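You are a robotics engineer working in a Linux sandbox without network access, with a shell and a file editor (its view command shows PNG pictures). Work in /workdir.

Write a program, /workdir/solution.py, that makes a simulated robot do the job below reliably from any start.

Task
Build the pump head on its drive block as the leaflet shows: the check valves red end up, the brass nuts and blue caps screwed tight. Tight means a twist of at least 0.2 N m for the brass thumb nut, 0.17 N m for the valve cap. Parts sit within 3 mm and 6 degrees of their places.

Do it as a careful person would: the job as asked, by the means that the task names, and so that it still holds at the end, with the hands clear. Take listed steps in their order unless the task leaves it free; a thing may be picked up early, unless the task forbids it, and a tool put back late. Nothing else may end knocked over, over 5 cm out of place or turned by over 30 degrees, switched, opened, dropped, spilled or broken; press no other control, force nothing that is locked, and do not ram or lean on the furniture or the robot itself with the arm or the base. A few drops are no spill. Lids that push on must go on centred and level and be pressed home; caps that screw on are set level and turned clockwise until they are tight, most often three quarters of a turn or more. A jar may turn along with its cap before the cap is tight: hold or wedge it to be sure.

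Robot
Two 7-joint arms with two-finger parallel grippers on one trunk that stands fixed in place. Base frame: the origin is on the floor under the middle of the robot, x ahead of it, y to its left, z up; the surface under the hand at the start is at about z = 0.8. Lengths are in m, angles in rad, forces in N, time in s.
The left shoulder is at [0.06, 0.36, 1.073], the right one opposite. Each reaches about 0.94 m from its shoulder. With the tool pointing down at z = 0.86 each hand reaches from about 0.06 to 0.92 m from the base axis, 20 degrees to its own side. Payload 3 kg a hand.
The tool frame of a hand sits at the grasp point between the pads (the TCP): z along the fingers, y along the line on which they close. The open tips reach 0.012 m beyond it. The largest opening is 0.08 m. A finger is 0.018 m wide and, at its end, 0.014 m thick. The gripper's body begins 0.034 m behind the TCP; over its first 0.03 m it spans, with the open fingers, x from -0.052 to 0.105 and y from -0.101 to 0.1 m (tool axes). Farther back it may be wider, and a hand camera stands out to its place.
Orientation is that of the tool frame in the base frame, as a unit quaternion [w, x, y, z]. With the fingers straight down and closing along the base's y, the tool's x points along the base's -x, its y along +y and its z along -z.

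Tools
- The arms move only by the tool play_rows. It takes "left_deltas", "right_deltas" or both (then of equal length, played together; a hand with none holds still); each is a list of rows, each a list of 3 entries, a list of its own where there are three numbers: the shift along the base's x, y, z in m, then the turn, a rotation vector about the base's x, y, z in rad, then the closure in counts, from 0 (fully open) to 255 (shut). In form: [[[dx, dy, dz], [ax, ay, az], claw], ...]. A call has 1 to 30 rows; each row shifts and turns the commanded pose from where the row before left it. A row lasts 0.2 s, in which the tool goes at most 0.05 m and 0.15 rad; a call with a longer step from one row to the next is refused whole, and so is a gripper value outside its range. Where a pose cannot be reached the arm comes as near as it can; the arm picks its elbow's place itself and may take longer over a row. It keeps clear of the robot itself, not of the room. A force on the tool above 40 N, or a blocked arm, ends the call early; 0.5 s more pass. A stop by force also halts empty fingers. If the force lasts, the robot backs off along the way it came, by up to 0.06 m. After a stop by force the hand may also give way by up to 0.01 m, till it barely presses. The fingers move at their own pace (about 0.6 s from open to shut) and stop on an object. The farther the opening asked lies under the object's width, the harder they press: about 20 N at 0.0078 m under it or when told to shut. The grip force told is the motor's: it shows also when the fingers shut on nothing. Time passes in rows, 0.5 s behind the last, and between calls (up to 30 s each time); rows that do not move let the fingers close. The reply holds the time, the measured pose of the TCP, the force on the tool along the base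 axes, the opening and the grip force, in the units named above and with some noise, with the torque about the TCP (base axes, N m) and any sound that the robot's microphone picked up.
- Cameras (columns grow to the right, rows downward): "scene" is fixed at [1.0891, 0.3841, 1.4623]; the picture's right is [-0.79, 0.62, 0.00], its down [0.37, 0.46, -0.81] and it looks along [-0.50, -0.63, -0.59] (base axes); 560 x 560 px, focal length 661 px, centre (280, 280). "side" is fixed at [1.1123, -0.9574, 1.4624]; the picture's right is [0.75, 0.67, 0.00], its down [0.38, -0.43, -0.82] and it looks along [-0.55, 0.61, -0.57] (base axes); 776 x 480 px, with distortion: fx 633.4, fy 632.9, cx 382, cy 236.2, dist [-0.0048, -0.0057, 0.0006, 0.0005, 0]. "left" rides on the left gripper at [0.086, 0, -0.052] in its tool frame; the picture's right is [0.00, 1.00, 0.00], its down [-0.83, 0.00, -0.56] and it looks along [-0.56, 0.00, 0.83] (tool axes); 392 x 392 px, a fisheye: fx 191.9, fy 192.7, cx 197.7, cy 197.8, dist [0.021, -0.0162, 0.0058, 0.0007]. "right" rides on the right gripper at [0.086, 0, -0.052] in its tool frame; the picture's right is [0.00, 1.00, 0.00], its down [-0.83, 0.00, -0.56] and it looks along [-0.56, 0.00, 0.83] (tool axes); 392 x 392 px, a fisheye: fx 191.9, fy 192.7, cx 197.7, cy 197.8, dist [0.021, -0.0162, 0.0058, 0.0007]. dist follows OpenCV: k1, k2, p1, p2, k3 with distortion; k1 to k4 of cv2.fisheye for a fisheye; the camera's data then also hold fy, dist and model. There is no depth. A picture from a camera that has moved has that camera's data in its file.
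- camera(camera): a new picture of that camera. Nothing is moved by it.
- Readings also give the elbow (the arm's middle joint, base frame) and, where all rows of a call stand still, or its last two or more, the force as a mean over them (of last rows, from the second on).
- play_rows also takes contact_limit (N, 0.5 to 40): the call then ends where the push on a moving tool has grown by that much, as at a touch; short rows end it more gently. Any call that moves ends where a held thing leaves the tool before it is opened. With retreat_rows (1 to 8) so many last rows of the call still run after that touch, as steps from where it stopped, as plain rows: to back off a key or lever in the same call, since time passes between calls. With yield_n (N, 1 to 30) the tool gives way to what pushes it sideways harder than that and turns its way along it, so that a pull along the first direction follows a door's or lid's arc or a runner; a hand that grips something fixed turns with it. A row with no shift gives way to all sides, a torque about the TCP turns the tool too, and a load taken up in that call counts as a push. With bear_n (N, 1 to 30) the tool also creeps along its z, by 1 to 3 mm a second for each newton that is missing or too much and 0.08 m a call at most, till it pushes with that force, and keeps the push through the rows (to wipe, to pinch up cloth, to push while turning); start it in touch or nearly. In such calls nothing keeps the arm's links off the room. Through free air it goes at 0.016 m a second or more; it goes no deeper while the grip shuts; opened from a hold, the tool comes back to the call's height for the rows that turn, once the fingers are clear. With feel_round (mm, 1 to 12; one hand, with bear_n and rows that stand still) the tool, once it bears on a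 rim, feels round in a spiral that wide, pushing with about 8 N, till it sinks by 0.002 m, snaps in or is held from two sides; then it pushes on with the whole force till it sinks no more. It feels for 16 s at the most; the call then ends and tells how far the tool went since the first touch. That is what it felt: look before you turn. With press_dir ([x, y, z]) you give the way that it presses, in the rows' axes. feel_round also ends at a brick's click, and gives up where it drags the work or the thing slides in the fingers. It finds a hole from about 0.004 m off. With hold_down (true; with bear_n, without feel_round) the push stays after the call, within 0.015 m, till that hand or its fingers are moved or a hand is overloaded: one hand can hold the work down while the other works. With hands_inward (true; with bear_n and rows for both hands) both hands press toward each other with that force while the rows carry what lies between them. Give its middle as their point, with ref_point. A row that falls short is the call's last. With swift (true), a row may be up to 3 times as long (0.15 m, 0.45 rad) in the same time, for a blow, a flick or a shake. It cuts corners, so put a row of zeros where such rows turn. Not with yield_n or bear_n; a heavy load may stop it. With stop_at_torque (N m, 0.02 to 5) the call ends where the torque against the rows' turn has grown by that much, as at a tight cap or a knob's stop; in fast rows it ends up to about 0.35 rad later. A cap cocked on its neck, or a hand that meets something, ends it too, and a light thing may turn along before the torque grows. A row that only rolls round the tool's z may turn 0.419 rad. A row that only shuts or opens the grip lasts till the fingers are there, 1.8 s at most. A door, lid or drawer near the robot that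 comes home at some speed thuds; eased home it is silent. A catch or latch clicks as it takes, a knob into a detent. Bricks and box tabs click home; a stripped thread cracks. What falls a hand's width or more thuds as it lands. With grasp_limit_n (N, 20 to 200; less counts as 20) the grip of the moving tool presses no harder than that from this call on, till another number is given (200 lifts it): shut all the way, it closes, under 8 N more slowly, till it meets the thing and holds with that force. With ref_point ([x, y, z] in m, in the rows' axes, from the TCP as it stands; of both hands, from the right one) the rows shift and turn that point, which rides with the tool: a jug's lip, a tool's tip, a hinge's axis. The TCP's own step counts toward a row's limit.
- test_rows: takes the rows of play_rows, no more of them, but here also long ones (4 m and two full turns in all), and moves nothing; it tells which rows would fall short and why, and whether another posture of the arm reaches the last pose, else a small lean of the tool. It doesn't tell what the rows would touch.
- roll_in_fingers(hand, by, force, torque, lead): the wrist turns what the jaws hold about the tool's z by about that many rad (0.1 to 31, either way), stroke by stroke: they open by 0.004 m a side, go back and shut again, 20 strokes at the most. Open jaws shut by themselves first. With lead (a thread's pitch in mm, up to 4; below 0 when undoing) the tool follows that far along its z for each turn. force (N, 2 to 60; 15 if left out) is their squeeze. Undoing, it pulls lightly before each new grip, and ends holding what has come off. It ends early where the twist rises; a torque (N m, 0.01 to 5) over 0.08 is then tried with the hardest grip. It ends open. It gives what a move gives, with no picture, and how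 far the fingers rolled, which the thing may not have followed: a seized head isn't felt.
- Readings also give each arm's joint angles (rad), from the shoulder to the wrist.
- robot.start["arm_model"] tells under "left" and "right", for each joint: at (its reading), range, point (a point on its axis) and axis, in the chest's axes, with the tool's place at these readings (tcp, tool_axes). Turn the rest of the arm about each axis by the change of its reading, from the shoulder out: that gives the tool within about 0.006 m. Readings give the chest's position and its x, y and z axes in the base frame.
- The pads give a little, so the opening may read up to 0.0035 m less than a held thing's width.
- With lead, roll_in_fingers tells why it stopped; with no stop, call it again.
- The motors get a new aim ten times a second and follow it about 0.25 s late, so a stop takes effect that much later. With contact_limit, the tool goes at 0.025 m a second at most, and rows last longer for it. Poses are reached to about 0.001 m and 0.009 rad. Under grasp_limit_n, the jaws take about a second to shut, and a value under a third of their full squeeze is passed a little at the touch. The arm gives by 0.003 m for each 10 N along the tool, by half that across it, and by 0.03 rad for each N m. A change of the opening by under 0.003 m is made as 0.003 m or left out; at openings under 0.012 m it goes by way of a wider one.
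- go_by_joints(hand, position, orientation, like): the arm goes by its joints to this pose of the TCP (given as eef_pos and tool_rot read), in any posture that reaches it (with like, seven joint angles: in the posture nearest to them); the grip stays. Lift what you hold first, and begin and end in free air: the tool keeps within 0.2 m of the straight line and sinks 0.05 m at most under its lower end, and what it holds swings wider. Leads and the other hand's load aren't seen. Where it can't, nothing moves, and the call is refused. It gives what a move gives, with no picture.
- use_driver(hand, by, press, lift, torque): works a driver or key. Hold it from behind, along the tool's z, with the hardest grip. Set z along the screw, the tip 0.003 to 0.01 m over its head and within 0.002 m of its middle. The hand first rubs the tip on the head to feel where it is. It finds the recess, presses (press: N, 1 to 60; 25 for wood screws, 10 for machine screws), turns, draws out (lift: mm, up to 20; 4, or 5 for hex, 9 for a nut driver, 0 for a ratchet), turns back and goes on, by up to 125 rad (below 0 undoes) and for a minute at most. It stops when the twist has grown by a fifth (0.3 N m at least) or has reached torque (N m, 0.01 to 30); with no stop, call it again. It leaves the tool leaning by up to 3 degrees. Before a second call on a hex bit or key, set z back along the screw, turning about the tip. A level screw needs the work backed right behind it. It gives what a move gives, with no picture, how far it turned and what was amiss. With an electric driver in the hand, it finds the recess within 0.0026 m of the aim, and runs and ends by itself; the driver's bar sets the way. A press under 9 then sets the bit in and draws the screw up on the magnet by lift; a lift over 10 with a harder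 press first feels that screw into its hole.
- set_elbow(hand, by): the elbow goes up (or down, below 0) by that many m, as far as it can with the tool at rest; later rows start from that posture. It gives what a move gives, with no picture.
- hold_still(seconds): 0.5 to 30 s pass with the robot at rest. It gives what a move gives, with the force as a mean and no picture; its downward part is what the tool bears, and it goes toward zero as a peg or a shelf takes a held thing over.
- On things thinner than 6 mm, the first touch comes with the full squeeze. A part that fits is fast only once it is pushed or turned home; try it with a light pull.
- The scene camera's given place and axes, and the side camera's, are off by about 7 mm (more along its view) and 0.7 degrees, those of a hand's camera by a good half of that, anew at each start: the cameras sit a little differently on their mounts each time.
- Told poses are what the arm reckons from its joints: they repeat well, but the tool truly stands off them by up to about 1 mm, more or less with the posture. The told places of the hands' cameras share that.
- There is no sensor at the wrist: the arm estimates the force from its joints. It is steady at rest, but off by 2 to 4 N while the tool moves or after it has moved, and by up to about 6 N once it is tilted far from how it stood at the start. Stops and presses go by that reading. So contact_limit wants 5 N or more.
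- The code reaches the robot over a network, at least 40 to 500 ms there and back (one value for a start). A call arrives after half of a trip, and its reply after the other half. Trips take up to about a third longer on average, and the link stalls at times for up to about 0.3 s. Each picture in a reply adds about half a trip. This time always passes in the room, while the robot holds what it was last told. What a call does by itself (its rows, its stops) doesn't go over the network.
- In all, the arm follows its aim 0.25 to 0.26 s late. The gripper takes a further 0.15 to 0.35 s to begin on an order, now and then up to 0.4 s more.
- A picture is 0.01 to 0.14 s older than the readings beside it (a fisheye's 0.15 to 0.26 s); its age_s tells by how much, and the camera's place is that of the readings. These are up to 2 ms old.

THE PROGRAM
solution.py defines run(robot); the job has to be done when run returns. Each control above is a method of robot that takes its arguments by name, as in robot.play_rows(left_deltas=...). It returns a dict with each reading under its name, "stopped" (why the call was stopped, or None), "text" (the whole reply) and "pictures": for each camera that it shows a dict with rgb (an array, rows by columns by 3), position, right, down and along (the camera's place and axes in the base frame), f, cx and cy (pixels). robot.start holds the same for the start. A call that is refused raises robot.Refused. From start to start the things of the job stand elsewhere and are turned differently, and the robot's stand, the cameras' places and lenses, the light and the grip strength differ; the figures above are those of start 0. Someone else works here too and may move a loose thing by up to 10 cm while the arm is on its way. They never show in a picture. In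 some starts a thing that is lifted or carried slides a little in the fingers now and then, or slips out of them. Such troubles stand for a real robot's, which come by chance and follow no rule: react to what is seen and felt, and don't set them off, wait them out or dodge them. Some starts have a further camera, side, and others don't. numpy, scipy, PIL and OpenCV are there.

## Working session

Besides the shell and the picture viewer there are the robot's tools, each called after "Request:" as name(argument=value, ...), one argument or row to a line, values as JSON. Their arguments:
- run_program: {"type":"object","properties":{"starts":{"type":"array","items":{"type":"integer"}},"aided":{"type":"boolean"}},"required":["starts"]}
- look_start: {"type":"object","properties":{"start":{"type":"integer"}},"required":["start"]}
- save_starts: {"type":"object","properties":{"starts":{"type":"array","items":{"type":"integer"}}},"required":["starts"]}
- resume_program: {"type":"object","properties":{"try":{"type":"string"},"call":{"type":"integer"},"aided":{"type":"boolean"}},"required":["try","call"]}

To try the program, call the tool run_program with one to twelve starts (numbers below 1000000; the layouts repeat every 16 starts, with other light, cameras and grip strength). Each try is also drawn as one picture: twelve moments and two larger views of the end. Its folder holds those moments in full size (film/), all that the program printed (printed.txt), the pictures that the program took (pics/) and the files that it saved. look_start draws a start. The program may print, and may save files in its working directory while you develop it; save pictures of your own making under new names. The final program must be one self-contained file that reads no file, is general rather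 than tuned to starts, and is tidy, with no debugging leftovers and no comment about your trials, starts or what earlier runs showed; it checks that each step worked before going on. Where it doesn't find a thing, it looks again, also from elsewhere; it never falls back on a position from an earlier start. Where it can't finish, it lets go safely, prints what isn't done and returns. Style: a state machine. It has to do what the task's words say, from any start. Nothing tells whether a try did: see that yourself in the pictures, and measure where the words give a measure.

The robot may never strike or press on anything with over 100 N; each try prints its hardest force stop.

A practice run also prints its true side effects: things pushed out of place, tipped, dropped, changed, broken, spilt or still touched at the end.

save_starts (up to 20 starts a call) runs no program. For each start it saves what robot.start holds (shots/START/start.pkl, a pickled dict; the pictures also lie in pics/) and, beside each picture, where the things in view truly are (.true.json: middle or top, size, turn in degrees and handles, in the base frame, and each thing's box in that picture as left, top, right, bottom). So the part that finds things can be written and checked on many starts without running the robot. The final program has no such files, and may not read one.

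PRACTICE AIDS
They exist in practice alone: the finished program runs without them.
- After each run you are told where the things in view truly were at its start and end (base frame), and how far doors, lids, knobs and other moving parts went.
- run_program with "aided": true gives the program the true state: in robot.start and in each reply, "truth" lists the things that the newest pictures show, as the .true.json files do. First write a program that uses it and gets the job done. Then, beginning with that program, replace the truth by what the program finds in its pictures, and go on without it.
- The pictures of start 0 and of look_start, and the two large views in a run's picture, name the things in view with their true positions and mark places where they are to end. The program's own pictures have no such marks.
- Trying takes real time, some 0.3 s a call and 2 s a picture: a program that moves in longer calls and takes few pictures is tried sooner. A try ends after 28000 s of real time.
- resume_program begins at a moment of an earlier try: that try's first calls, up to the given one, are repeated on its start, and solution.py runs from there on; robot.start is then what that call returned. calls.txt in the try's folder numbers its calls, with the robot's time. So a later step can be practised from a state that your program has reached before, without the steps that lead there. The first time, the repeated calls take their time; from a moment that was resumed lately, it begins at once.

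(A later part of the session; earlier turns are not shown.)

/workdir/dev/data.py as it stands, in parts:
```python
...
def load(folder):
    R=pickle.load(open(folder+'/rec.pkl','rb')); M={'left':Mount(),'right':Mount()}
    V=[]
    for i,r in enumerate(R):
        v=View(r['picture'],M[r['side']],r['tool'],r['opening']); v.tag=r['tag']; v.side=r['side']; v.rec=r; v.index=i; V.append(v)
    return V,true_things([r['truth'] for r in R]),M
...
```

```bash
cd /workdir && for f in build.sh rec.py tail.py aided.py mock.py blind.py plans.py calls.py data.py d1.py d2.py show.py e_high.py e_cap.py e_nut.py e_sem.py; do echo "=== $f"; cat dev/$f; done
```

```text
=== build.sh
#!/bin/bash
# usage: build.sh [extra files...]  -> solution.py
cd /workdir; cat src/[0-9]*.py > dev/lib.py; cat dev/lib.py "$@" > solution.py; python3 -m py_compile solution.py
=== rec.py


import pickle, traceback
np.set_printoptions(precision=4, suppress=True, linewidth=160)
REC, CALLS = [], []
_look, _call = Arm.look, Arm.call
def _rec_call(self, control, **arguments):
    reply = _call(self, control, **arguments)
    CALLS.append(dict(side=self.side, control=control, args=arguments, aim=self.aim.copy(), pose=self.pose,
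                      reply={k: v for k, v in reply.items() if k not in ('pictures',)}, tag=getattr(Arm, 'tag', '')))
    if control == 'camera':
        REC.append(dict(side=self.side, picture=reply["pictures"][self.side], tool=self.pose, opening=self.opening, tag=getattr(Arm, 'tag', ''),
                    truth=reply.get('truth'), mount=self.mount.error.copy(), time=self.readings['time_s'], call=len(CALLS),
                    held=(self.held.shape.name, self.hold.copy()) if self.held else None,
                    q=self.reading('joint angles'), elbow=self.reading('elbow')))
    return reply
def _rec_look(self, *a, **k):
    view = _look(self, *a, **k); view.index = len(REC) - 1
    return view
Arm.look, Arm.call = _rec_look, _rec_call
def save_rec():
    pickle.dump(REC, open('rec.pkl', 'wb')); pickle.dump(CALLS, open('calls.pkl', 'wb'))

SHAPES = {'pump drive block': BLOCK, 'wash plate': PLATE, 'pump head': HEAD, 'piston': PISTON, 'piston seal': SEAL, 'check valve': VALVE,
          'link capillary': LINK, 'brass thumb nut': NUT, 'valve cap': CAP, 'leaflet': LEAFLET, 'piston holder': PISTON_HOLDER, 'check valve holder': VALVE_HOLDER}
def true_things(lists):
    out = {}
    for L in lists:
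        for t in L or []:
            if t['name'] in SHAPES:
                out[(t['name'], round(t['centre'][0], 2), round(t['centre'][1], 2))] = Thing(SHAPES[t['name']], upright(*t['centre'][:2], t['foot_top_z'][0], math.radians(t['yaw'])))
    return list(out.values())
=== tail.py


_run = run
def run(robot):
    try:
        _run(robot)
    finally:
        save_rec()
=== aided.py

def note(*a): print('  ', len(CALLS), *[x.round(2) if isinstance(x, np.ndarray) else round(x, 4) if isinstance(x, float) else x for x in a])
def _aided_survey(s):
    Arm.tag = 'high'
    for a in s.arms:
        a.rise(max(0, HIGH - a.stance[2])); s.park(a)
    T = true_things([s.robot.start['truth']]); side = [t for t in T if t.shape is BLOCK][0].pose[1, 3]
    a = s.arms[int(side < 0)]; s.builder = a; sg = math.copysign(1, side)
    g = stance_with_eye(np.array([0.72, sg * 0.15, 0]), -sg * 1.57, 0.3); g[2] = HIGH; a.travel(g, NOTHING); a.look(); s.park(a)
    s.things = true_things([s.robot.start['truth']] + [r['truth'] for r in REC])
    if not any(t.shape is LEAFLET for t in s.things): s.things.append(Thing(LEAFLET, upright(1.0, 0.37, BENCH, -1.57)))
    s.block = [t for t in s.things if t.shape is BLOCK][0]
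    for a in sorted(s.arms, key=lambda a: a is s.builder):
        s.use(a); sg = math.copysign(1, a.shoulder[1])
        top = apply(s.block.pose, (0, 0, 0.05)); out = math.atan2(*(top - a.shoulder)[1::-1]); vs = []; Arm.tag = 'cal'
        for yaw, lean, slant, dist in ((-1.57, 0, 0.55, 0.17), (3.14, 0, 0.55, 0.17), (3.14, 0.4, 0.0, 0.17), (3.14, -0.3, 0.8, 0.2), (1.57, 0, 0, 0.14), (1.57, 0, 0.55, 0.17), (0.0, 0, 0.55, 0.17)):
            g = a.viewpoint(top, s.cloud(), out + yaw, lean, slant, dist)
            if g is not None and a.route(g, s.cloud()):
                a.travel(g, s.cloud()); vs.append(a.look())
        for reach in (9, 3): fit([s.block], vs, reach=reach, blockers=s.things, calibrate=True)
        note('mount', a.mount.error * 1e3)
    return s.choose
Job.survey = _aided_survey
def _wrap(name):
    f = getattr(Job, name)
    def g(self):
        Arm.tag = name
        if name in ('approach', 'set_down', 'drag', 'search', 'recover'): print(name, len(CALLS), self.part and self.part.shape.name, self.grasp and (self.grasp.arm.side, self.grasp.stance.round(2)), None if self.spot is None else self.spot[:2, 3])
        r = f(self)
        if name == 'inspect': print('   truth', [(q['centre'], q['foot_top_z'], q['tilt']) for q in REC[-1]['truth'] or [] if SHAPES.get(q['name']) is self.part.shape and norm(np.subtract(q['centre'], self.part.middle)) < .03][:1])
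        return r
    g.__name__ = name; setattr(Job, name, g)
for _n in 'approach pick set_down drag carry insert tighten let_go inspect search recover'.split(): _wrap(_n)
=== mock.py
"""kinematic stand-in for the robot, to catch plain bugs before a real run"""
import pickle, json, glob, numpy as np, sys
from scipy.spatial.transform import Rotation as Rot
class Mock:
    class Refused(Exception): pass
    def __init__(s,n):
        s.start=pickle.load(open(f'/workdir/shots/{n}/start.pkl','rb'))
        s.start['truth']=[t for f in glob.glob(f'/workdir/shots/{n}/pics/*.true.json') for t in json.load(open(f))['things']]
        s.r={k:v for k,v in s.start.items() if k not in('pictures','arm_model','truth')}; s.calls=0
    def play_rows(s,**k):
        s.calls+=1
        if s.calls>1100: raise TimeoutError
        for h in('left','right'):
            rows=k.get(h+'_deltas')
            if not rows: continue
            assert 1<=len(rows)<=30; json.dumps(k)
            p=np.array(s.r[h+'_eef_pos']); R=Rot.from_quat(np.roll(s.r[h+'_tool_rot'],-1))
            for d,a,c in rows:
                assert np.linalg.norm(d)<=.05 and np.linalg.norm(a)<=.15,(d,a)
                p=p+d; R=Rot.from_rotvec(a)*R
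            s.r[h+'_eef_pos']=p.tolist(); s.r[h+'_tool_rot']=np.roll(R.as_quat(),1).tolist(); s.r[h+'_grip_width']=.08*(1-c/255); s.r['time_s']+=.2*len(rows)+.7
        return dict(s.r,pictures={})
    def roll_in_fingers(s,**k): return dict(s.r,pictures={},text='')
    def test_rows(s,**k): return dict(text='')
    def hold_still(s,**k): return dict(s.r,pictures={},text='')
    def camera(s,camera):
        s.calls+=1; p=dict(s.start['pictures'][camera]); p['rgb']=p['rgb']*0
        R0=Rot.from_quat(np.roll(s.start[camera+'_tool_rot'],-1)); R=Rot.from_quat(np.roll(s.r[camera+'_tool_rot'],-1))*R0.inv()
        p['position']=R.apply(np.subtract(p['position'],s.start[camera+'_eef_pos']))+s.r[camera+'_eef_pos']
        for k in('right','down','along'): p[k]=R.apply(p[k])
        return dict(pictures={camera:p},stopped=None,text='',truth=s.start['truth'])
if __name__=='__main__':
    import runpy,time,os
    os.makedirs('/tmp/mock',exist_ok=True); os.chdir('/tmp/mock')
    g=runpy.run_path('/workdir/solution.py')
    for n in map(int,sys.argv[1:]):
        m=Mock(n); t=time.time(); g['run'](m); print(n,'calls',m.calls,'sim',round(m.r['time_s']),'cpu',round(time.time()-t,1),len(g['REC'])); g['REC'].clear()
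=== blind.py
"""mock run of the motion logic: vision always agrees"""
import sys,os,time,io,contextlib,importlib.util,numpy as np
sys.path.insert(0,'/workdir/dev'); from mock import Mock
os.makedirs('/tmp/mock',exist_ok=True); os.chdir('/tmp/mock')
spec=importlib.util.spec_from_file_location('sol','/workdir/solution.py'); S=importlib.util.module_from_spec(spec); spec.loader.exec_module(S)
S.fit=lambda *a,**k:None; S.support=lambda *a,**k:1.0; S.Job.check_hold=lambda s,v:s.arm.hold; S.note=lambda *a:None; S.save_rec=lambda:None
for n in map(int,sys.argv[1:]):
    m=Mock(n); t=time.time(); out=io.StringIO()
    with contextlib.redirect_stdout(out):
        try: S.run(m)
        except TimeoutError: print('TIMEOUT')
    L=out.getvalue().splitlines()
    print(n,'calls',m.calls,'sim',round(m.r['time_s']),'cpu',round(time.time()-t,1),'pics',len(S.REC),'done',sum('truth' in l for l in L))
    for l in [l for l in L if not l.startswith(('approach','   truth'))][:9]: print('    ',l[:170],flush=True)
    S.REC.clear(); S.CALLS.clear()
=== plans.py
"""plans every part of a layout on its own, and the routes for it"""
import sys,os,time,importlib.util,numpy as np,math
sys.path.insert(0,'/workdir/dev'); from mock import Mock
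spec=importlib.util.spec_from_file_location('sol','/workdir/solution.py'); S=importlib.util.module_from_spec(spec); spec.loader.exec_module(S)
S.note=lambda *a:None
def setup(n):
    m=Mock(n%16); j=S.Job(m); j.things=S.true_things([m.start['truth']])
    if not any(t.shape is S.LEAFLET for t in j.things): j.things.append(S.Thing(S.LEAFLET,S.upright(1.0,0.37,.8,-1.57)))
    j.block=[t for t in j.things if t.shape is S.BLOCK][0]; j.builder=j.arms[int(j.block.pose[1,3]<0)]
    return j
if __name__=='__main__':
  for n in map(int,sys.argv[1:]):
    j=setup(n); out=[]; t0=time.time()
    while j.steps:
        S.Job.choose(j); st=j.plan(); g=j.grasp; p=j.part
        r=min(S.norm((p.middle-a.shoulder)[:2]) for a in j.arms); name=f"{p.shape.name.split()[-1]}({p.middle[0]:.2f},{p.middle[1]:.2f},r{r:.2f})"
        if st.__name__=='drag': out.append(f"**{name} DRAG"+('(nospot)' if g else ''))
        elif j.spot is not None: out.append(f"{name} {g.arm.side[0]} l{g.stance[4]:.2f}"+(f" ROLL{g.stance[5]:.2f}" if g.stance[5] else '')+f"->({j.spot[0,3]:.2f},{j.spot[1,3]:.2f})")
        elif g.stance[4]: out.append(f"{name} direct l{g.stance[4]:.2f}")
        p.pose=j.place_at(j.fitting.seat); p.fitted=True; j.steps.pop(0)
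    print(n,f'{time.time()-t0:.0f}s','; '.join(out),flush=True)
=== calls.py
import sys; sys.path.insert(0,'/workdir/dev')
from data import *
np.set_printoptions(precision=3,suppress=True,linewidth=200)
C=pickle.load(open(sys.argv[1]+'/calls.pkl','rb')); a,b=int(sys.argv[2]),int(sys.argv[3]) if len(sys.argv)>3 else None
for i,c in list(enumerate(C))[a:b]:
    r=c['reply']; s=c['side']
    if c['control']=='camera': print(i,'look',c['tag']); continue
    if s+'_force' not in r: print(i,c['control'],r['text'][:200]); continue
    rows=c['args'].get(s+'_deltas',[])
    print(i,c['control'][:4],s[0],len(rows),{k:v for k,v in c['args'].items() if 'deltas' not in k and k!='hand'} or '',f"t{r['time_s']:.0f}",stance_of(c['pose']),'miss',((c['pose'][:3,3]-c['aim'][:3,3])*1e3).round(1),'F',r[s+'_force'],'w',r[s+'_grip_width'],'q',np.round(r[s+'_joint angles'],2) if len(sys.argv)>4 else '',(r['stopped'] or '')[:90])
=== data.py
import sys,pickle,glob,json,cv2,numpy as np,math
sys.path.insert(0,'/workdir/dev')
from lib import *
from show import grid
np.set_printoptions(precision=4,suppress=True,linewidth=170)
SHAPES = {'pump drive block': BLOCK, 'wash plate': PLATE, 'pump head': HEAD, 'piston': PISTON, 'piston seal': SEAL, 'check valve': VALVE,
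          'link capillary': LINK, 'brass thumb nut': NUT, 'valve cap': CAP, 'leaflet': LEAFLET, 'piston holder': PISTON_HOLDER, 'check valve holder': VALVE_HOLDER}
def true_things(lists):
    out = {}
    for L in lists:
        for t in L or []:
            if t['name'] in SHAPES:
                out[(t['name'], round(t['centre'][0], 2), round(t['centre'][1], 2))] = Thing(SHAPES[t['name']], upright(*t['centre'][:2], t['foot_top_z'][0], math.radians(t['yaw'])))
    return list(out.values())
def load(folder):
    R=pickle.load(open(folder+'/rec.pkl','rb')); M={'left':Mount(),'right':Mount()}
    V=[]
    for i,r in enumerate(R):
        v=View(r['picture'],M[r['side']],r['tool'],r['opening']); v.tag=r['tag']; v.side=r['side']; v.rec=r; v.index=i; V.append(v)
    return V,true_things([r['truth'] for r in R]),M
def bgr(v): return np.clip(v.rgb[...,::-1],0,255).astype(np.uint8).copy()
def draw(v,things,k=1,col=(0,0,255),im=None):
    if im is None: im=cv2.resize(bgr(v),None,fx=k,fy=k,interpolation=cv2.INTER_CUBIC)
    for t in things:
        P=apply(t.pose,t.shape.outline(apply(inverse(t.pose),v.eye))[0]); P=P[v.shows(P)]
        for u in (v.project(P)+.5)*k-.5: cv2.circle(im,(int(round(u[0]*4)),int(round(u[1]*4))),2,col,-1,shift=2)
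    return im
def crop(v,things,centre,half=50,k=4,**kw):
    u=v.project(centre); x,y=[int(np.clip(c-half,0,392-2*half)) for c in u]
    return draw(v,things,k,**kw)[y*k:(y+2*half)*k,x*k:(x+2*half)*k]
def calibrated(folder):
    V,T,M=load(folder); B=[t for t in T if t.shape is BLOCK][0]
    for side in M:
        b=Thing(BLOCK,B.pose.copy()); vs=[v for v in V if v.side==side and v.tag=='cal']; others=[t for t in T if t is not B]
        fit([b],vs,reach=9,blockers=others,calibrate=True); fit([b],vs,reach=3,blockers=others,calibrate=True)
    return V,T,M
FOLDERS=[f[:-8] for f in sorted(glob.glob('/workdir/runs/00[789]_start*/rec.pkl'))]
=== d1.py
import sys; sys.path.insert(0,'/workdir/dev')
from data import *
import time
def rep(finds,T,shape):
    out=[]
    for f in finds:
        d=min([(norm((f.thing.middle-t.middle)[:2]),t) for t in T if t.shape is shape] or [(9,None)],key=lambda x:x[0])
        ok=d[0]<(.03 if shape is LEAFLET else .012)
        a=math.degrees(wrap((1 if shape is LEAFLET else 2)*(yaw_of(f.thing.pose)-yaw_of(d[1].pose))))/(1 if shape is LEAFLET else 2) if ok and not shape.is_round else 0
        out.append((f'[{d[0]*1e3:.0f}mm {a:.0f}d ' if ok else '(')+f"{f.merit:.2f}:"+'/'.join(f'{x:.2f}'[1:] for x in f.thing.info)+(']' if ok else ')'))
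    return ' '.join(out)
if __name__=='__main__':
  for f in FOLDERS[:8]:
    V,T,M=load(f); H=[v for v in V if v.tag=='high']; t=time.time()
    L=spot(LEAFLET,Chart(H,*WORK_AREA),4,reach=12); t1=time.time()
    B=spot(BLOCK,Chart(H,*WORK_AREA,[L[0].thing]),3,reach=8)
    print(f[-6:],f'{t1-t:.1f} {time.time()-t1:.1f}',rep(L,T,LEAFLET),'|',rep(B,T,BLOCK),flush=True)
=== d2.py
import sys; sys.path.insert(0,'/workdir/dev')
from d1 import *
for f in FOLDERS[int(sys.argv[1]):int(sys.argv[2])]:
    V,T,M=calibrated(f); H=[v for v in V if v.tag in sys.argv[3]]; t=time.time()
    known=[t for t in T if t.shape in (BLOCK,LEAFLET)]; C=Chart(H,*WORK_AREA,known); print(f)
    for shape,n in ((PISTON_HOLDER,1),(VALVE_HOLDER,1),(PLATE,1),(HEAD,1),(CAP,2),(NUT,2),(LINK,1),(SEAL,2),(VALVE,2)):
        t=time.time(); F=spot(shape,C,n+5,reach=4)
        F=[x for x in F if not any(box_gap(apply(inverse(k.pose),x.thing.middle)*[1,1,0],k.shape.low,k.shape.high)<0.004 for k in known if k.shape is not VALVE_HOLDER or shape is not VALVE)]
        known+=[x.thing for x in F[:n]]
        print('  ',shape.name[-8:],f'{time.time()-t:.1f}',rep(F[:n+1],T,shape),flush=True)
=== show.py
import pickle,cv2,numpy as np
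def undist(p,c3=None,f=700,W=640,H=480):
    """pinhole view looking at world point c3"""
    Rc=np.array([p['right'],p['down'],p['along']])
    a=Rc@(np.array(c3)-p['position']); a/=np.linalg.norm(a)
    r=np.cross([0,1,0],a); r/=np.linalg.norm(r); d=np.cross(a,r)
    K=np.array([[p['f'],0,p['cx']],[0,p['fy'],p['cy']],[0,0,1]])
    N=np.array([[f,0,W/2],[0,f,H/2],[0,0,1.]])
    m1,m2=cv2.fisheye.initUndistortRectifyMap(K,p['dist'],np.array([r,d,a]),N,(W,H),cv2.CV_32FC1)
    return cv2.remap(np.ascontiguousarray(p['rgb'][...,::-1]),m1,m2,cv2.INTER_CUBIC)
def grid(ims,n):
    while len(ims)%n: ims.append(np.zeros_like(ims[0]))
    return np.vstack([np.hstack(ims[i:i+n]) for i in range(0,len(ims),n)])
=== e_high.py

def run(robot):
    readings = dict(robot.start)
    arms = [Arm(robot, s, readings) for s in ('left', 'right')]
    none = np.zeros((0, 3))
    park = lambda a: stance_at((0.40, math.copysign(0.52, a.shoulder[1]), HIGH + 0.04), math.pi, 0.0)
    for a in arms:
        a.slide(raised(a.stance, max(0, HIGH - a.stance[2]))); a.travel(park(a), none)
    Arm.tag = 'high'
    for a in arms:
        s = math.copysign(1, a.shoulder[1])
        for x, y, yaw in ((0.45, 0.5, math.pi), (0.45, 0.15, math.pi), (0.72, 0.15, -s * 1.57), (0.72, 0.5, -s * 1.57)):
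            g = stance_with_eye(np.array([x, s * y, 0]), yaw, 0.3); g[2] = HIGH
            a.travel(g, none); a.look()
        a.travel(park(a), none)
    things = true_things([robot.start['truth']] + [r['truth'] for r in REC])
    if not any(t.shape is LEAFLET for t in things):
        things.append(Thing(LEAFLET, upright(1.0, 0.37, BENCH, -1.57)))
    cloud = np.vstack([t.cloud() for t in things])
    block = [t for t in things if t.shape is BLOCK][0]
    top = apply(block.pose, (0, 0, 0.05))
    for a in arms:
        s = math.copysign(1, a.shoulder[1])
        Arm.tag = 'cal'
        out = math.atan2(*(top - a.shoulder)[1::-1])
        for yaw, lean, slant, dist in ((-1.57, 0, 0.55, 0.17), (3.14, 0, 0.55, 0.17), (1.57, 0, 0.55, 0.17), (0.0, 0, 0.55, 0.17), (0.0, 0.5, 0, 0.2), (1.57, 0, 0, 0.14), (3.14, -0.3, 0.8, 0.2)):
            g = a.viewpoint(top, cloud, out - s * yaw, lean, slant, dist)
            if g is not None and a.route(g, cloud):
                try: a.travel(g, cloud)
                except Trouble as e: print(e, len(CALLS), g, a.stance, a.reading('joint angles'), CALLS[-1]['reply']['text'][-200:])
                a.look()
        Arm.tag = 'low'
        for x, y in ((0.48, 0.1), (0.66, 0.1), (0.85, 0.1), (0.85, 0.33), (0.66, 0.33), (0.48, 0.33), (0.52, 0.56), (0.78, 0.56)):
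            g = a.viewpoint(np.array([x, s * y, BENCH]), cloud, a.stance[3], 0.3, 0.0, 0.24, 0.1)
            if g is not None and a.route(g, cloud):
                try: a.travel(g, cloud)
                except Trouble as e: print(e, len(CALLS), g, a.stance, a.reading('joint angles'), CALLS[-1]['reply']['text'][-200:])
                a.look()
        a.travel(park(a), cloud)
=== e_cap.py

def note(*a): pass
def run(robot):
    j = Job(robot); a = j.arm = j.builder = j.arms[1]; readings = a.readings
    a.mount.correct(np.array([-0.07, 3.52, -1.54, 9.49, 1.1, 4.63]) * 1e-3); a.claw = 130
    U = lambda x, y, z, yaw: upright(x, y, z, math.radians(yaw))
    j.block = Thing(BLOCK, U(0.618, -0.279, .8, 94))
    j.things = [j.block, Thing(PLATE, U(0.618, -0.279, .85, 94)), Thing(HEAD, U(0.618, -0.279, .868, 94)), Thing(NUT, U(0.613, -0.211, .897, 0)), Thing(NUT, U(0.623, -0.347, .897, 0)),
                Thing(VALVE, U(0.62, -0.304, .896, 0)), Thing(VALVE, U(0.617, -0.254, .896, 0))]
    for t in j.things[1:]: t.fitted = True
    j.things += [Thing(CAP, U(0.728, -0.333, .8, 0)), Thing(CAP, U(0.803, -0.079, .8, 0)), Thing(LINK, U(0.48, -0.117, .8, -107)), Thing(LEAFLET, U(0.395, -0.581, .8, 86)),
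                 Thing(PISTON_HOLDER, U(0.596, 0.016, .8, 89)), Thing(VALVE_HOLDER, U(0.65, -0.09, .8, 90))]
    j.steps = j.steps[-3:]; a.rise(0.06)
    def show(tag):
        r = readings
        extra = [l[:60] for l in r['text'].splitlines() if not l.startswith(('left', 'right', 'chest', 'time_s'))][:3]
        it = [(t['centre'][:2], t['foot_top_z'], t['yaw'], t['tilt']) for t in r.get('truth') or [] if SHAPES.get(t['name']) is j.part.shape and norm(np.subtract(t['centre'], j.part.middle)) < .03]
        print(len(CALLS), tag, round(j.foot_height(), 4), r['right_eef_pos'], 'Fz', r['right_force'][2], 'w', r['right_grip_width'], it, extra or '')
    def go(until):
        state = j.choose
        while state.__name__ != until: state = state()
    for k in range(2):
        go('insert')
        over, home = (j.holding_at(j.place_at(z, j.turn)) for z in (0.124, 0.098))
        a.feel_toward(over, 0.005); a.settle(over); show('over')
        a.feel_toward(home, 0.003); show('touch'); a.look()
        a.bear_down(8, feel_round=2); show('felt'); a.look()
        for i in range(14):
            r = a.call('roll_in_fingers', hand='right', by=3.14 if k == 0 else 20, force=20, torque=0.08, lead=1.0); a.aim = a.pose; show('roll')
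            if 'rose' in r['text']: break
        home = stance_at(a.pose[:3, 3], a.stance[3] + a.reading('joint angles')[6] + 1.0)
        def twist(z, opening, by, step, **k):
            a.open_to(0.04); g = home.copy(); g[2] = z; a.slide(g); a.settle(g); a.open_to(opening)
            if k: a.play([a.stance] * 6, **k); a.aim = a.pose
            g = a.stance; a.play(between(g, g - [0, 0, 0, by, 0, 0], turn=step), **k); a.aim = a.pose
        twist(home[2], 0, 2.0, 0.1); show('plain')
        a.open_to(0.04); a.rise(0.025); a.look()
        top = [t['foot_top_z'][1] for t in readings['truth'] if t['name'] == 'valve cap' and norm(np.subtract(t['centre'], j.part.middle)) < .04][0]
        for force in (15, 22, 29):
            twist(top + 0.0145, 0.013, 1.2, 0.07, bear_n=force); show(f'top {force}'); a.rise(0.008)
        a.held = None; j.part.pose = j.place_at(top - 0.826); j.part.fitted = True; j.steps.pop(0); a.rise(0.03)
    go('insert')
    top -= 0.8
    over = j.holding_at(j.place_at(top + 0.003, j.turn)); a.feel_toward(over, 0.005); a.settle(over); a.look(); show('over')
    for i in range(14):
        a.play([raised(a.stance, -0.0015)]); show('down')
        if readings['right_force'][2] > 30: break
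    a.look()
=== e_nut.py

def run(robot):
    readings = dict(robot.start); a = Arm(robot, 'right', readings); a.claw = 130
    def show(tag):
        r = readings
        extra = [l[:50] for l in r['text'].splitlines() if not l.startswith(('left', 'right', 'chest', 'time_s'))][:3]
        nut = [(t['foot_top_z'][0], t['yaw']) for t in r.get('truth') or [] if 'nut' in t['name'] and t['centre'][2] > .85]
        blk = [(t['centre'][:2], t['yaw']) for t in r.get('truth') or [] if 'block' in t['name']]
        print(tag, r['right_eef_pos'], 'Fz', r['right_force'][2], 'Tz', r['right_ft_torque'][2], 'w', r['right_grip_width'], nut, blk, extra or '')
    a.call('roll_in_fingers', hand='right', by=20, force=20, torque=0.05, lead=1.0); a.aim = a.pose; show('seat')
    home = stance_at(a.pose[:3, 3], a.stance[3] + a.reading('joint angles')[6] + 1.0)
    def twist(z, opening, by, step, **k):
        a.open_to(0.04); g = home.copy(); g[2] = z; a.slide(g); a.settle(g); a.open_to(opening)
        if k: a.play([a.stance] * 6, **k); a.aim = a.pose
        g = a.stance; a.play(between(g, g - [0, 0, 0, by, 0, 0], turn=step), **k); a.aim = a.pose
    twist(0.9135, 0, 2.0, 0.07); show('plain slow')
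    twist(0.9135, 0, 2.0, 0.14); show('plain fast')
    twist(0.9098, 0, 2.0, 0.07); show('deep slow')
    twist(0.9098, 0, 2.0, 0.14); show('deep fast')
    a.open_to(0.04); a.rise(0.02)
    for force in (15, 22, 29):
        twist(0.9275, 0.016, 1.2, 0.07, bear_n=force); show(f'top {force}'); a.rise(0.008)
=== e_sem.py

def run(robot):
    readings = dict(robot.start); a = Arm(robot, 'left', readings)
    extra = lambda r: [l[:150] for l in r['text'].splitlines() if not l.startswith(('left_', 'right_', 'chest', 'time_s'))]
    a.slide(stance_at((0.6, 0.36, 1.1), math.pi + 0.5), 0.04); g = a.stance
    print(a.reading('joint angles'))
    for tq in (None, 0.2, 0.17, 0.17):
        for by in (2.0, -4.0, 2.0):
            t = readings['time_s']; s = a.stance; s[4:] = 0; s[:3] = g[:3]
            try:
                stop = a.play(between(s, s + [0, 0, 0, by, 0, 0], turn=0.4), **({'stop_at_torque': tq} if tq else {}))
                print(tq, by, round(readings['time_s'] - t, 1), (stop or '')[:40], ((a.pose - a.aim)[:3, 3] * 1e3).round(1), turn_between(a.aim, a.pose).round(3))
            except robot.Refused as e:
                print('refused', str(e)[:200]); a.aim = a.pose
            g[:3] = a.aim[:3, 3]
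    for shift, turn in (([0, 0, -0.001], [0, 0, -0.4]), ([0.0002, 0, 0], [0.004, 0, 0.4]), ([0, 0, 0], [0.02, 0, -0.4])):
        try: a.call('play_rows', left_deltas=[[shift, turn, 0]]); print('ok', shift, turn)
        except robot.Refused as e: print('refused', shift, turn, str(e)[:100])
    a.aim = a.pose
    r = robot.test_rows(left_deltas=[[[0.1, 0, 0], [0, 0, 0], 0]]); print({k: str(v)[:200] for k, v in r.items()})
    r = robot.test_rows(left_deltas=[[[0.1, 0, 0], [0, 0, 0], 0], [[0.3, 0, 0], [0, 0, 0], 0]]); print({k: str(v)[:300] for k, v in r.items()})
    g = a.stance; g[0] = 1.0; print(a.slide(g, 0.04), a.pose[:3, 3], extra(readings))
    a.call('play_rows', left_deltas=[[[-0.04, 0, 0], [0, 0, 0], 0]] * 6); print(a.pose[:3, 3], extra(readings))
```

View /workdir/start0/pics/000_scene.png

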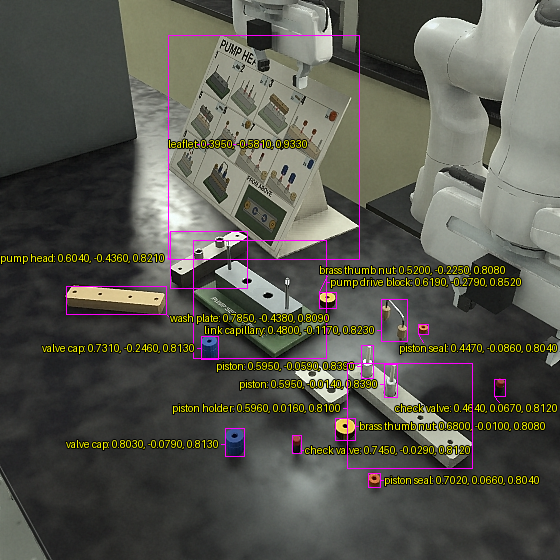

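```bash
cd /workdir && ls shots/0 shots/0/pics v pics runs/021_start0 runs/013_start0 runs/008_start0; du -sh runs/* | tail -30; df -h . | tail -1; nproc; free -g
```

```text
pics:

runs/008_start0:
calls.pkl
calls.txt
film.png
printed.txt
rec.pkl
solution.py

runs/013_start0:
calls.pkl
calls.txt
film.png
printed.txt
solution.py

runs/021_start0:
calls.txt
film
film.png
pics
printed.txt
solution.py

shots/0:
pics
start.pkl

shots/0/pics:
000_left.json
000_left.png
000_left.true.json
000_right.json
000_right.png
000_right.true.json
000_scene.json
000_scene.png
000_scene.true.json
000_side.json
000_side.png
000_side.true.json

v:
a.png
b.png
high.png
sc0.png
sc1.png
sc2.png
sc3.png
7.1M	runs/002_start4
9.5M	runs/003_start0
4.2M	runs/004_start0
1.1M	runs/005_start0
848K	runs/006_start0
832K	runs/006_start1
800K	runs/006_start6
780K	runs/006_start7
1.2M	runs/007_start0
18M	runs/007_start6
19M	runs/008_start0
18M	runs/008_start1
18M	runs/008_start2
19M	runs/008_start3
19M	runs/008_start5
19M	runs/008_start7
19M	runs/008_start9
29M	runs/009_start0
31M	runs/010_start0
884K	runs/011_start4
2.9M	runs/012_start4
2.9M	runs/013_start0
1.1M	runs/014_start0
776K	runs/015_start0
920K	runs/016_start0
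876K	runs/017_start0
820K	runs/018_start0
976K	runs/019_start0
6.3M	runs/020_start0
4.6M	runs/021_start0
/dev/vda        252G  1.7G   80G   3% /
2
               total        used        free      shared  buff/cache   available
Mem:               3           0           3           0           0           3
Swap:              0           0           0
```

```bash
cd /workdir && cat dev/e_noise.py; for r in 011_start4 012_start4 017_start0 018_start0 019_start0 020_start0 021_start0; do echo "=== $r"; tail -n 42 runs/$r/printed.txt | cut -c1-220; done
```

```text
def run(robot):
    readings = dict(robot.start); a = Arm(robot, 'right', readings)
    a.slide(raised(a.stance, 0.05))
    for k in range(2):
        a.slide(a.stance + [0.1 - 0.15 * k, 0.1, 0, 0.3, 0, 0], 0.04); a.play([a.stance] * 2)
        ref = a.aim.copy(); out = []
        for i in range(4):
            p = a.pose; v = a.look(); c = v.told @ inverse(frame(CAMERA_AT))
            print(round(readings['time_s'], 1), ((p[:3, 3] - ref[:3, 3]) * 1e3).round(2), (turn_between(ref, p) * 1e3).round(1), 'cam', (apply(inverse(ref), v.eye) * 1e3).round(2), (inverse(ref) @ v.told)[:3, 2].round(4))
            a.call('hold_still', seconds=0.5) if k == 0 else a.play([a.stance])
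=== 011_start4
4.0 [-0.4  0.3 -0.1] [-0.1 -0.9  1.1] cam [ 86.69   0.78 -51.77] [-0.5622  0.0004  0.827 ]
5.5 [-0.4  0.3 -0.2] [-0.1 -0.9  1.1] cam [ 86.69   0.78 -51.67] [-0.5621  0.0004  0.8271]
7.0 [-0.4  0.3 -0.2] [-0.1 -0.9  1.1] cam [ 86.69   0.78 -51.67] [-0.5621  0.0003  0.8271]
8.6 [-0.4  0.3 -0.2] [-0.1 -0.9  1.1] cam [ 86.69   0.78 -51.67] [-0.5621  0.0004  0.8271]
12.6 [-0.1 -0.   0.1] [-2.3 -0.6  2.7] cam [ 86.49   0.39 -51.77] [-0.5627 -0.0013  0.8267]
13.9 [-0.1 -0.   0.1] [-2.3 -0.6  2.7] cam [ 86.49   0.39 -51.77] [-0.5627 -0.0013  0.8267]
15.1 [-0.1 -0.   0.1] [-2.3 -0.6  2.7] cam [ 86.49   0.39 -51.77] [-0.5627 -0.0013  0.8267]
16.4 [-0.1 -0.   0.1] [-2.3 -0.6  2.7] cam [ 86.49   0.39 -51.77] [-0.5627 -0.0013  0.8267]
=== 012_start4
=== 017_start0
r.05 0.9129 Fz -1.3 Tz -0.03 w 0.0389 [(0.896, 22.0)] [94.0] ['fingers rolled: 3.211', 'strokes: 4', 'stopped: the twist at the wrist rose to the torque']
0.09 0.9129 Fz -1.0 Tz -0.14 w 0.0389 [(0.896, 14.0)] [94.0] ['fingers rolled: 0.017', 'strokes: 2', 'stopped: the twist at the wrist rose to the torque']
0.12 0.9129 Fz 0.0 Tz -0.02 w 0.0389 [(0.896, 9.0)] [94.0] ['fingers rolled: 0.017', 'strokes: 2', 'stopped: the twist at the wrist rose to the torque']
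0.15 0.9129 Fz -0.1 Tz -0.08 w 0.0389 [(0.896, 8.0)] [94.0] ['fingers rolled: 0.0', 'strokes: 2', 'stopped: the twist at the wrist rose to the torque']
0.17 0.9129 Fz -1.4 Tz -0.16 w 0.0389 [(0.896, 8.0)] [94.0] ['fingers rolled: 0.0', 'strokes: 2', 'stopped: the twist at the wrist rose to the torque']
0.19 0.9129 Fz -0.4 Tz -0.04 w 0.0389 [(0.896, 8.0)] [94.0] ['fingers rolled: 0.017', 'strokes: 2', 'stopped: the twist at the wrist rose to the torque']
0.2 0.9129 Fz -0.1 Tz -0.02 w 0.0397 [(0.896, 1.0)] [94.0] ['fingers rolled: 2.007', 'strokes: 2']
0.21 0.9133 Fz -0.6 Tz -0.07 w 0.04 [(0.896, 1.0)] [93.0] ['fingers rolled: 1.553', 'strokes: 3', 'stopped: the twist at the wrist rose to the torque']
0.22 0.9133 Fz 0.1 Tz -0.17 w 0.039 [(0.896, 0.0)] [93.0] ['fingers rolled: 2.007', 'strokes: 3']
0.23 0.9135 Fz 0.4 Tz 0.03 w 0.039 [(0.896, -1.0)] [93.0] ['fingers rolled: 0.035', 'strokes: 2', 'stopped: the twist at the wrist rose to the torque']
0.24 0.9134 Fz 1.0 Tz 0.07 w 0.0398 [(0.896, 0.0)] [93.0] ['fingers rolled: 1.466', 'strokes: 3', 'stopped: the twist at the wrist rose to the torque']
bear 0.9189 Fz 5.4 Tz -0.06 w 0.0251 [(0.896, 0.0)] [93.0] 
6 0.9145 Fz 3.5 Tz 0.17 w 0.0254 [(0.896, 0.0)] [93.0] 
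bear 0.9135 Fz 11.7 Tz 0.09 w 0.0253 [(0.896, 0.0)] [93.0] 
12 0.9132 Fz 11.5 Tz 0.16 w 0.0254 [(0.896, -3.0)] [93.0] 
bear 0.9083 Fz 20.5 Tz 0.04 w 0.0256 [(0.896, -3.0)] [93.0] 
20 0.9081 Fz 22.7 Tz 0.03 w 0.025 [(0.896, -13.0)] [93.0] 
=== 018_start0
shut 0.892 [2.2, -0.6, -0.1] 0.0322 19.7
[(np.float64(892.0), 3.9), (np.float64(892.0), 6.1), (np.float64(892.0), 10.1), (np.float64(891.9), 12.5), (np.float64(891.5), 14.1), (np.float64(891.2), 17.6), (np.float64(890.0), 18.1), (np.float64(889.4), 19.7), (np.f
[(np.float64(887.7), 19.2), (np.float64(887.7), 19.1), (np.float64(887.7), 19.2), (np.float64(887.7), 19.1)]
[(np.float64(887.7), 15.4, [0.8]), (np.float64(887.7), 13.4, [0.8]), (np.float64(887.7), 8.8, [0.8]), (np.float64(887.7), 6.8, [0.8]), (np.float64(887.6), 3.8, [0.8]), (np.float64(887.6), 2.3, [0.8]), (np.float64(887.6),
=== 019_start0
seat [0.6223, -0.3468, 0.9129] Fz -1.3 Tz -0.03 w 0.0389 [(0.896, 22.0)] [([0.618, -0.279], 94.0)] ['fingers rolled: 3.211', 'strokes: 4', 'stopped: the twist at the wrist rose to the torque']
plain slow [0.6222, -0.3468, 0.9132] Fz -0.2 Tz -0.01 w 0.0256 [(0.896, 1.0)] [([0.618, -0.279], 94.0)] 
plain fast [0.6223, -0.3468, 0.9136] Fz -0.8 Tz 0.09 w 0.0254 [(0.896, 0.0)] [([0.618, -0.279], 94.0)] 
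deep slow [0.622, -0.3469, 0.9097] Fz -0.2 Tz -0.02 w 0.0254 [(0.896, 0.0)] [([0.618, -0.279], 94.0)] 
deep fast [0.6221, -0.3473, 0.91] Fz -0.5 Tz 0.03 w 0.0254 [(0.896, -1.0)] [([0.618, -0.279], 94.0)] 
top 15 [0.6229, -0.3464, 0.9253] Fz 14.4 Tz -0.01 w 0.0166 [(0.896, -6.0)] [([0.618, -0.279], 94.0)] 
top 22 [0.6232, -0.347, 0.9251] Fz 21.9 Tz 0.24 w 0.017 [(0.896, -16.0)] [([0.618, -0.279], 94.0)] 
top 29 [0.6219, -0.3493, 0.9251] Fz 31.1 Tz 0.2 w 0.015 [(0.896, -26.0)] [([0.618, -0.279], 94.0)] 
=== 020_start0
27 over 0.124 [0.6202, -0.3047, 0.949] Fz 0.7 w 0.0221 [([0.62, -0.305], [0.924, 0.95], 3.0, 0)] 
29 touch 0.1087 [0.6199, -0.3046, 0.9337] Fz 0.7 w 0.0221 [([0.62, -0.304], [0.908, 0.934], 3.0, 0)] ['stopped in row 3 (right hand): the force on the tool changed']
31 felt 0.1079 [0.6193, -0.3043, 0.9329] Fz 8.3 w 0.0221 [([0.619, -0.304], [0.908, 0.934], 4.0, 0)] ['the right tool went since the first touch: [-0.0006, -0.0001']
33 roll 0.1069 [0.6193, -0.3044, 0.9319] Fz 0.2 w 0.035 [([0.619, -0.304], [0.908, 0.934], -175.0, 0)] ['fingers rolled: 3.142', 'strokes: 3']
34 roll 0.1064 [0.6193, -0.3046, 0.9314] Fz 1.9 w 0.035 [([0.62, -0.304], [0.907, 0.933], 5.0, 0)] ['fingers rolled: 3.142', 'strokes: 3']
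35 roll 0.1059 [0.6193, -0.3048, 0.9309] Fz -0.3 w 0.035 [([0.62, -0.304], [0.906, 0.932], -174.0, 0)] ['fingers rolled: 3.142', 'strokes: 3']
36 roll 0.1056 [0.6193, -0.3045, 0.9306] Fz -0.4 w 0.035 [([0.619, -0.304], [0.905, 0.931], 6.0, 0)] ['fingers rolled: 3.142', 'strokes: 3']
37 roll 0.1046 [0.6191, -0.3049, 0.9296] Fz -1.8 w 0.035 [([0.619, -0.304], [0.905, 0.931], -175.0, 0)] ['fingers rolled: 3.142', 'strokes: 3']
38 roll 0.104 [0.6195, -0.3041, 0.929] Fz -1.9 w 0.035 [([0.619, -0.304], [0.904, 0.93], 5.0, 0)] ['fingers rolled: 3.142', 'strokes: 3']
39 roll 0.1041 [0.6196, -0.3041, 0.9291] Fz -0.6 w 0.035 [([0.619, -0.304], [0.904, 0.93], 0.0, 0)] ['fingers rolled: 0.017', 'strokes: 2', 'stopped: the twist at the wrist rose to the torque asked for']
44 plain 0.104 [0.6193, -0.3045, 0.929] Fz 0.5 w 0.0226 [([0.619, -0.304], [0.904, 0.93], -16.0, 0)] 
53 top 15 0.117 [0.6211, -0.3052, 0.942] Fz 14.6 w 0.013 [([0.62, -0.304], [0.904, 0.93], -17.0, 0)] 
63 top 22 0.1172 [0.62, -0.3065, 0.9422] Fz 21.0 w 0.0115 [([0.62, -0.304], [0.904, 0.93], -21.0, 0)] 
73 top 29 0.1173 [0.6202, -0.3038, 0.9423] Fz 29.3 w 0.0138 [([0.62, -0.304], [0.904, 0.93], -22.0, 0)] 
Traceback (most recent call last):
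  File "solution.py", line 1251, in run
    _run(robot)
    ~~~~^^^^^^^
  File "solution.py", line 1220, in run
    go('insert')
    ~~^^^^^^^^^^
  File "solution.py", line 1218, in go
    while state.__name__ != until: state = state()
                                           ~~~~~^^
  File "solution.py", line 1063, in approach
    views = self.views_about(raised(self.grasp.stance, 0.055))
  File "solution.py", line 970, in views_about
    arm.travel(other, cloud)
    ~~~~~~~~~~^^^^^^^^^^^^^^
  File "solution.py", line 748, in travel
    raise Trouble(f"the {self.side} arm fell short")
<run_path>.Trouble: the right arm fell short
=== 021_start0
[0.105, -0.045, -0.105, 2.047, -0.002, 1.138, 0.501]
None 2.0 4.2  [ 0.1 -0.1  0.5] [0.003 0.001 0.005]
None -4.0 2.7  [ 0.   0.1 -0.1] [ 0.003  0.    -0.007]
None 2.0 1.7  [-0.1  0.  -0.1] [-0.001 -0.002  0.005]
0.2 2.0 1.7 stopped in row 4 (left hand): the torque [0. 0. 0.] [0. 0. 0.]
0.2 -4.0 4.0  [-0.5  0.   0.1] [-0.004  0.003 -0.005]
0.2 2.0 1.7  [ 0.   0.3 -0.1] [-0.002  0.002  0.006]
0.17 2.0 1.7  [0.  0.1 0.5] [ 0.    -0.003  0.007]
0.17 -4.0 2.7  [ 0.1  0.3 -0.1] [-0.002 -0.001 -0.01 ]
0.17 2.0 2.2  [-0.4  0.3  0.1] [-0.002  0.     0.006]
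0.17 2.0 1.7  [-0.5  0.4  0.3] [ 0.    -0.003  0.007]
0.17 -4.0 2.8  [ 0.1  0.1 -0.1] [ 0.003 -0.005 -0.008]
0.17 2.0 2.1  [ 0.2  0.1 -0.5] [0.002 0.002 0.006]
ok [0, 0, -0.001] [0, 0, -0.4]
ok [0.0002, 0, 0] [0.004, 0, 0.4]
ok [0, 0, 0] [0.02, 0, -0.4]
{'stopped': 'None', 'text': 'every row is in reach', 'every row is in reach': '', 'truth': "[{'name': 'pump drive block', 'centre': [0.619, -0.279, 0.852], 'size': [0.2, 0.11, 0.105], 'yaw': 94.0, 'tilt': 0, 'foot_top_z'
{'stopped': 'None', 'text': 'left hand would fall short: row 2 (row 2: joint 1 at its end (1 is at the shoulder); short by 0.171 m and 0.0 rad; no clear posture reaches the last pose from here)', 'left hand would fall sh
None [0.829  0.3599 1.0992] ['left hand out of reach, approached as far as the arm can: row 6 (row 6: joint 1 at its end (1 is at the shoulder); short by 0.011 m and 0.0 rad)', "left joints allow a turn about the tool's 
[0.5887 0.3592 1.0978] ["left joints allow a turn about the tool's z of: [2.967, -3.491]"]
```

```bash
cd /workdir && ls runs/011_start4 runs/012_start4 runs/019_start0 runs/020_start0 runs/017_start0; export OMP_NUM_THREADS=1; python3 - <<'E'
import pickle,numpy as np
C=pickle.load(open('runs/011_start4/calls.pkl','rb'))
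for c in C:
    r=c['reply']
    print(c['control'],r.get('right_force'),r.get('right_ft_torque'),r.get('left_ft_torque'),[k for k in r if 'mean' in k])
print(C[4]['reply']['text'])
print(C[5]['reply']['text'])
E
```

```text
runs/011_start4:
calls.txt
film.png
printed.txt
solution.py

runs/012_start4:
calls.pkl
calls.txt
film.png
hand.pkl
printed.txt
rec.pkl
solution.py

runs/017_start0:
calls.txt
film.png
printed.txt
solution.py

runs/019_start0:
calls.txt
film.png
printed.txt
solution.py

runs/020_start0:
calls.pkl
calls.txt
film.png
printed.txt
rec.pkl
solution.pyTraceback (most recent call last):
  File "<stdin>", line 2, in <module>
FileNotFoundError: [Errno 2] No such file or directory: 'runs/011_start4/calls.pkl'
```

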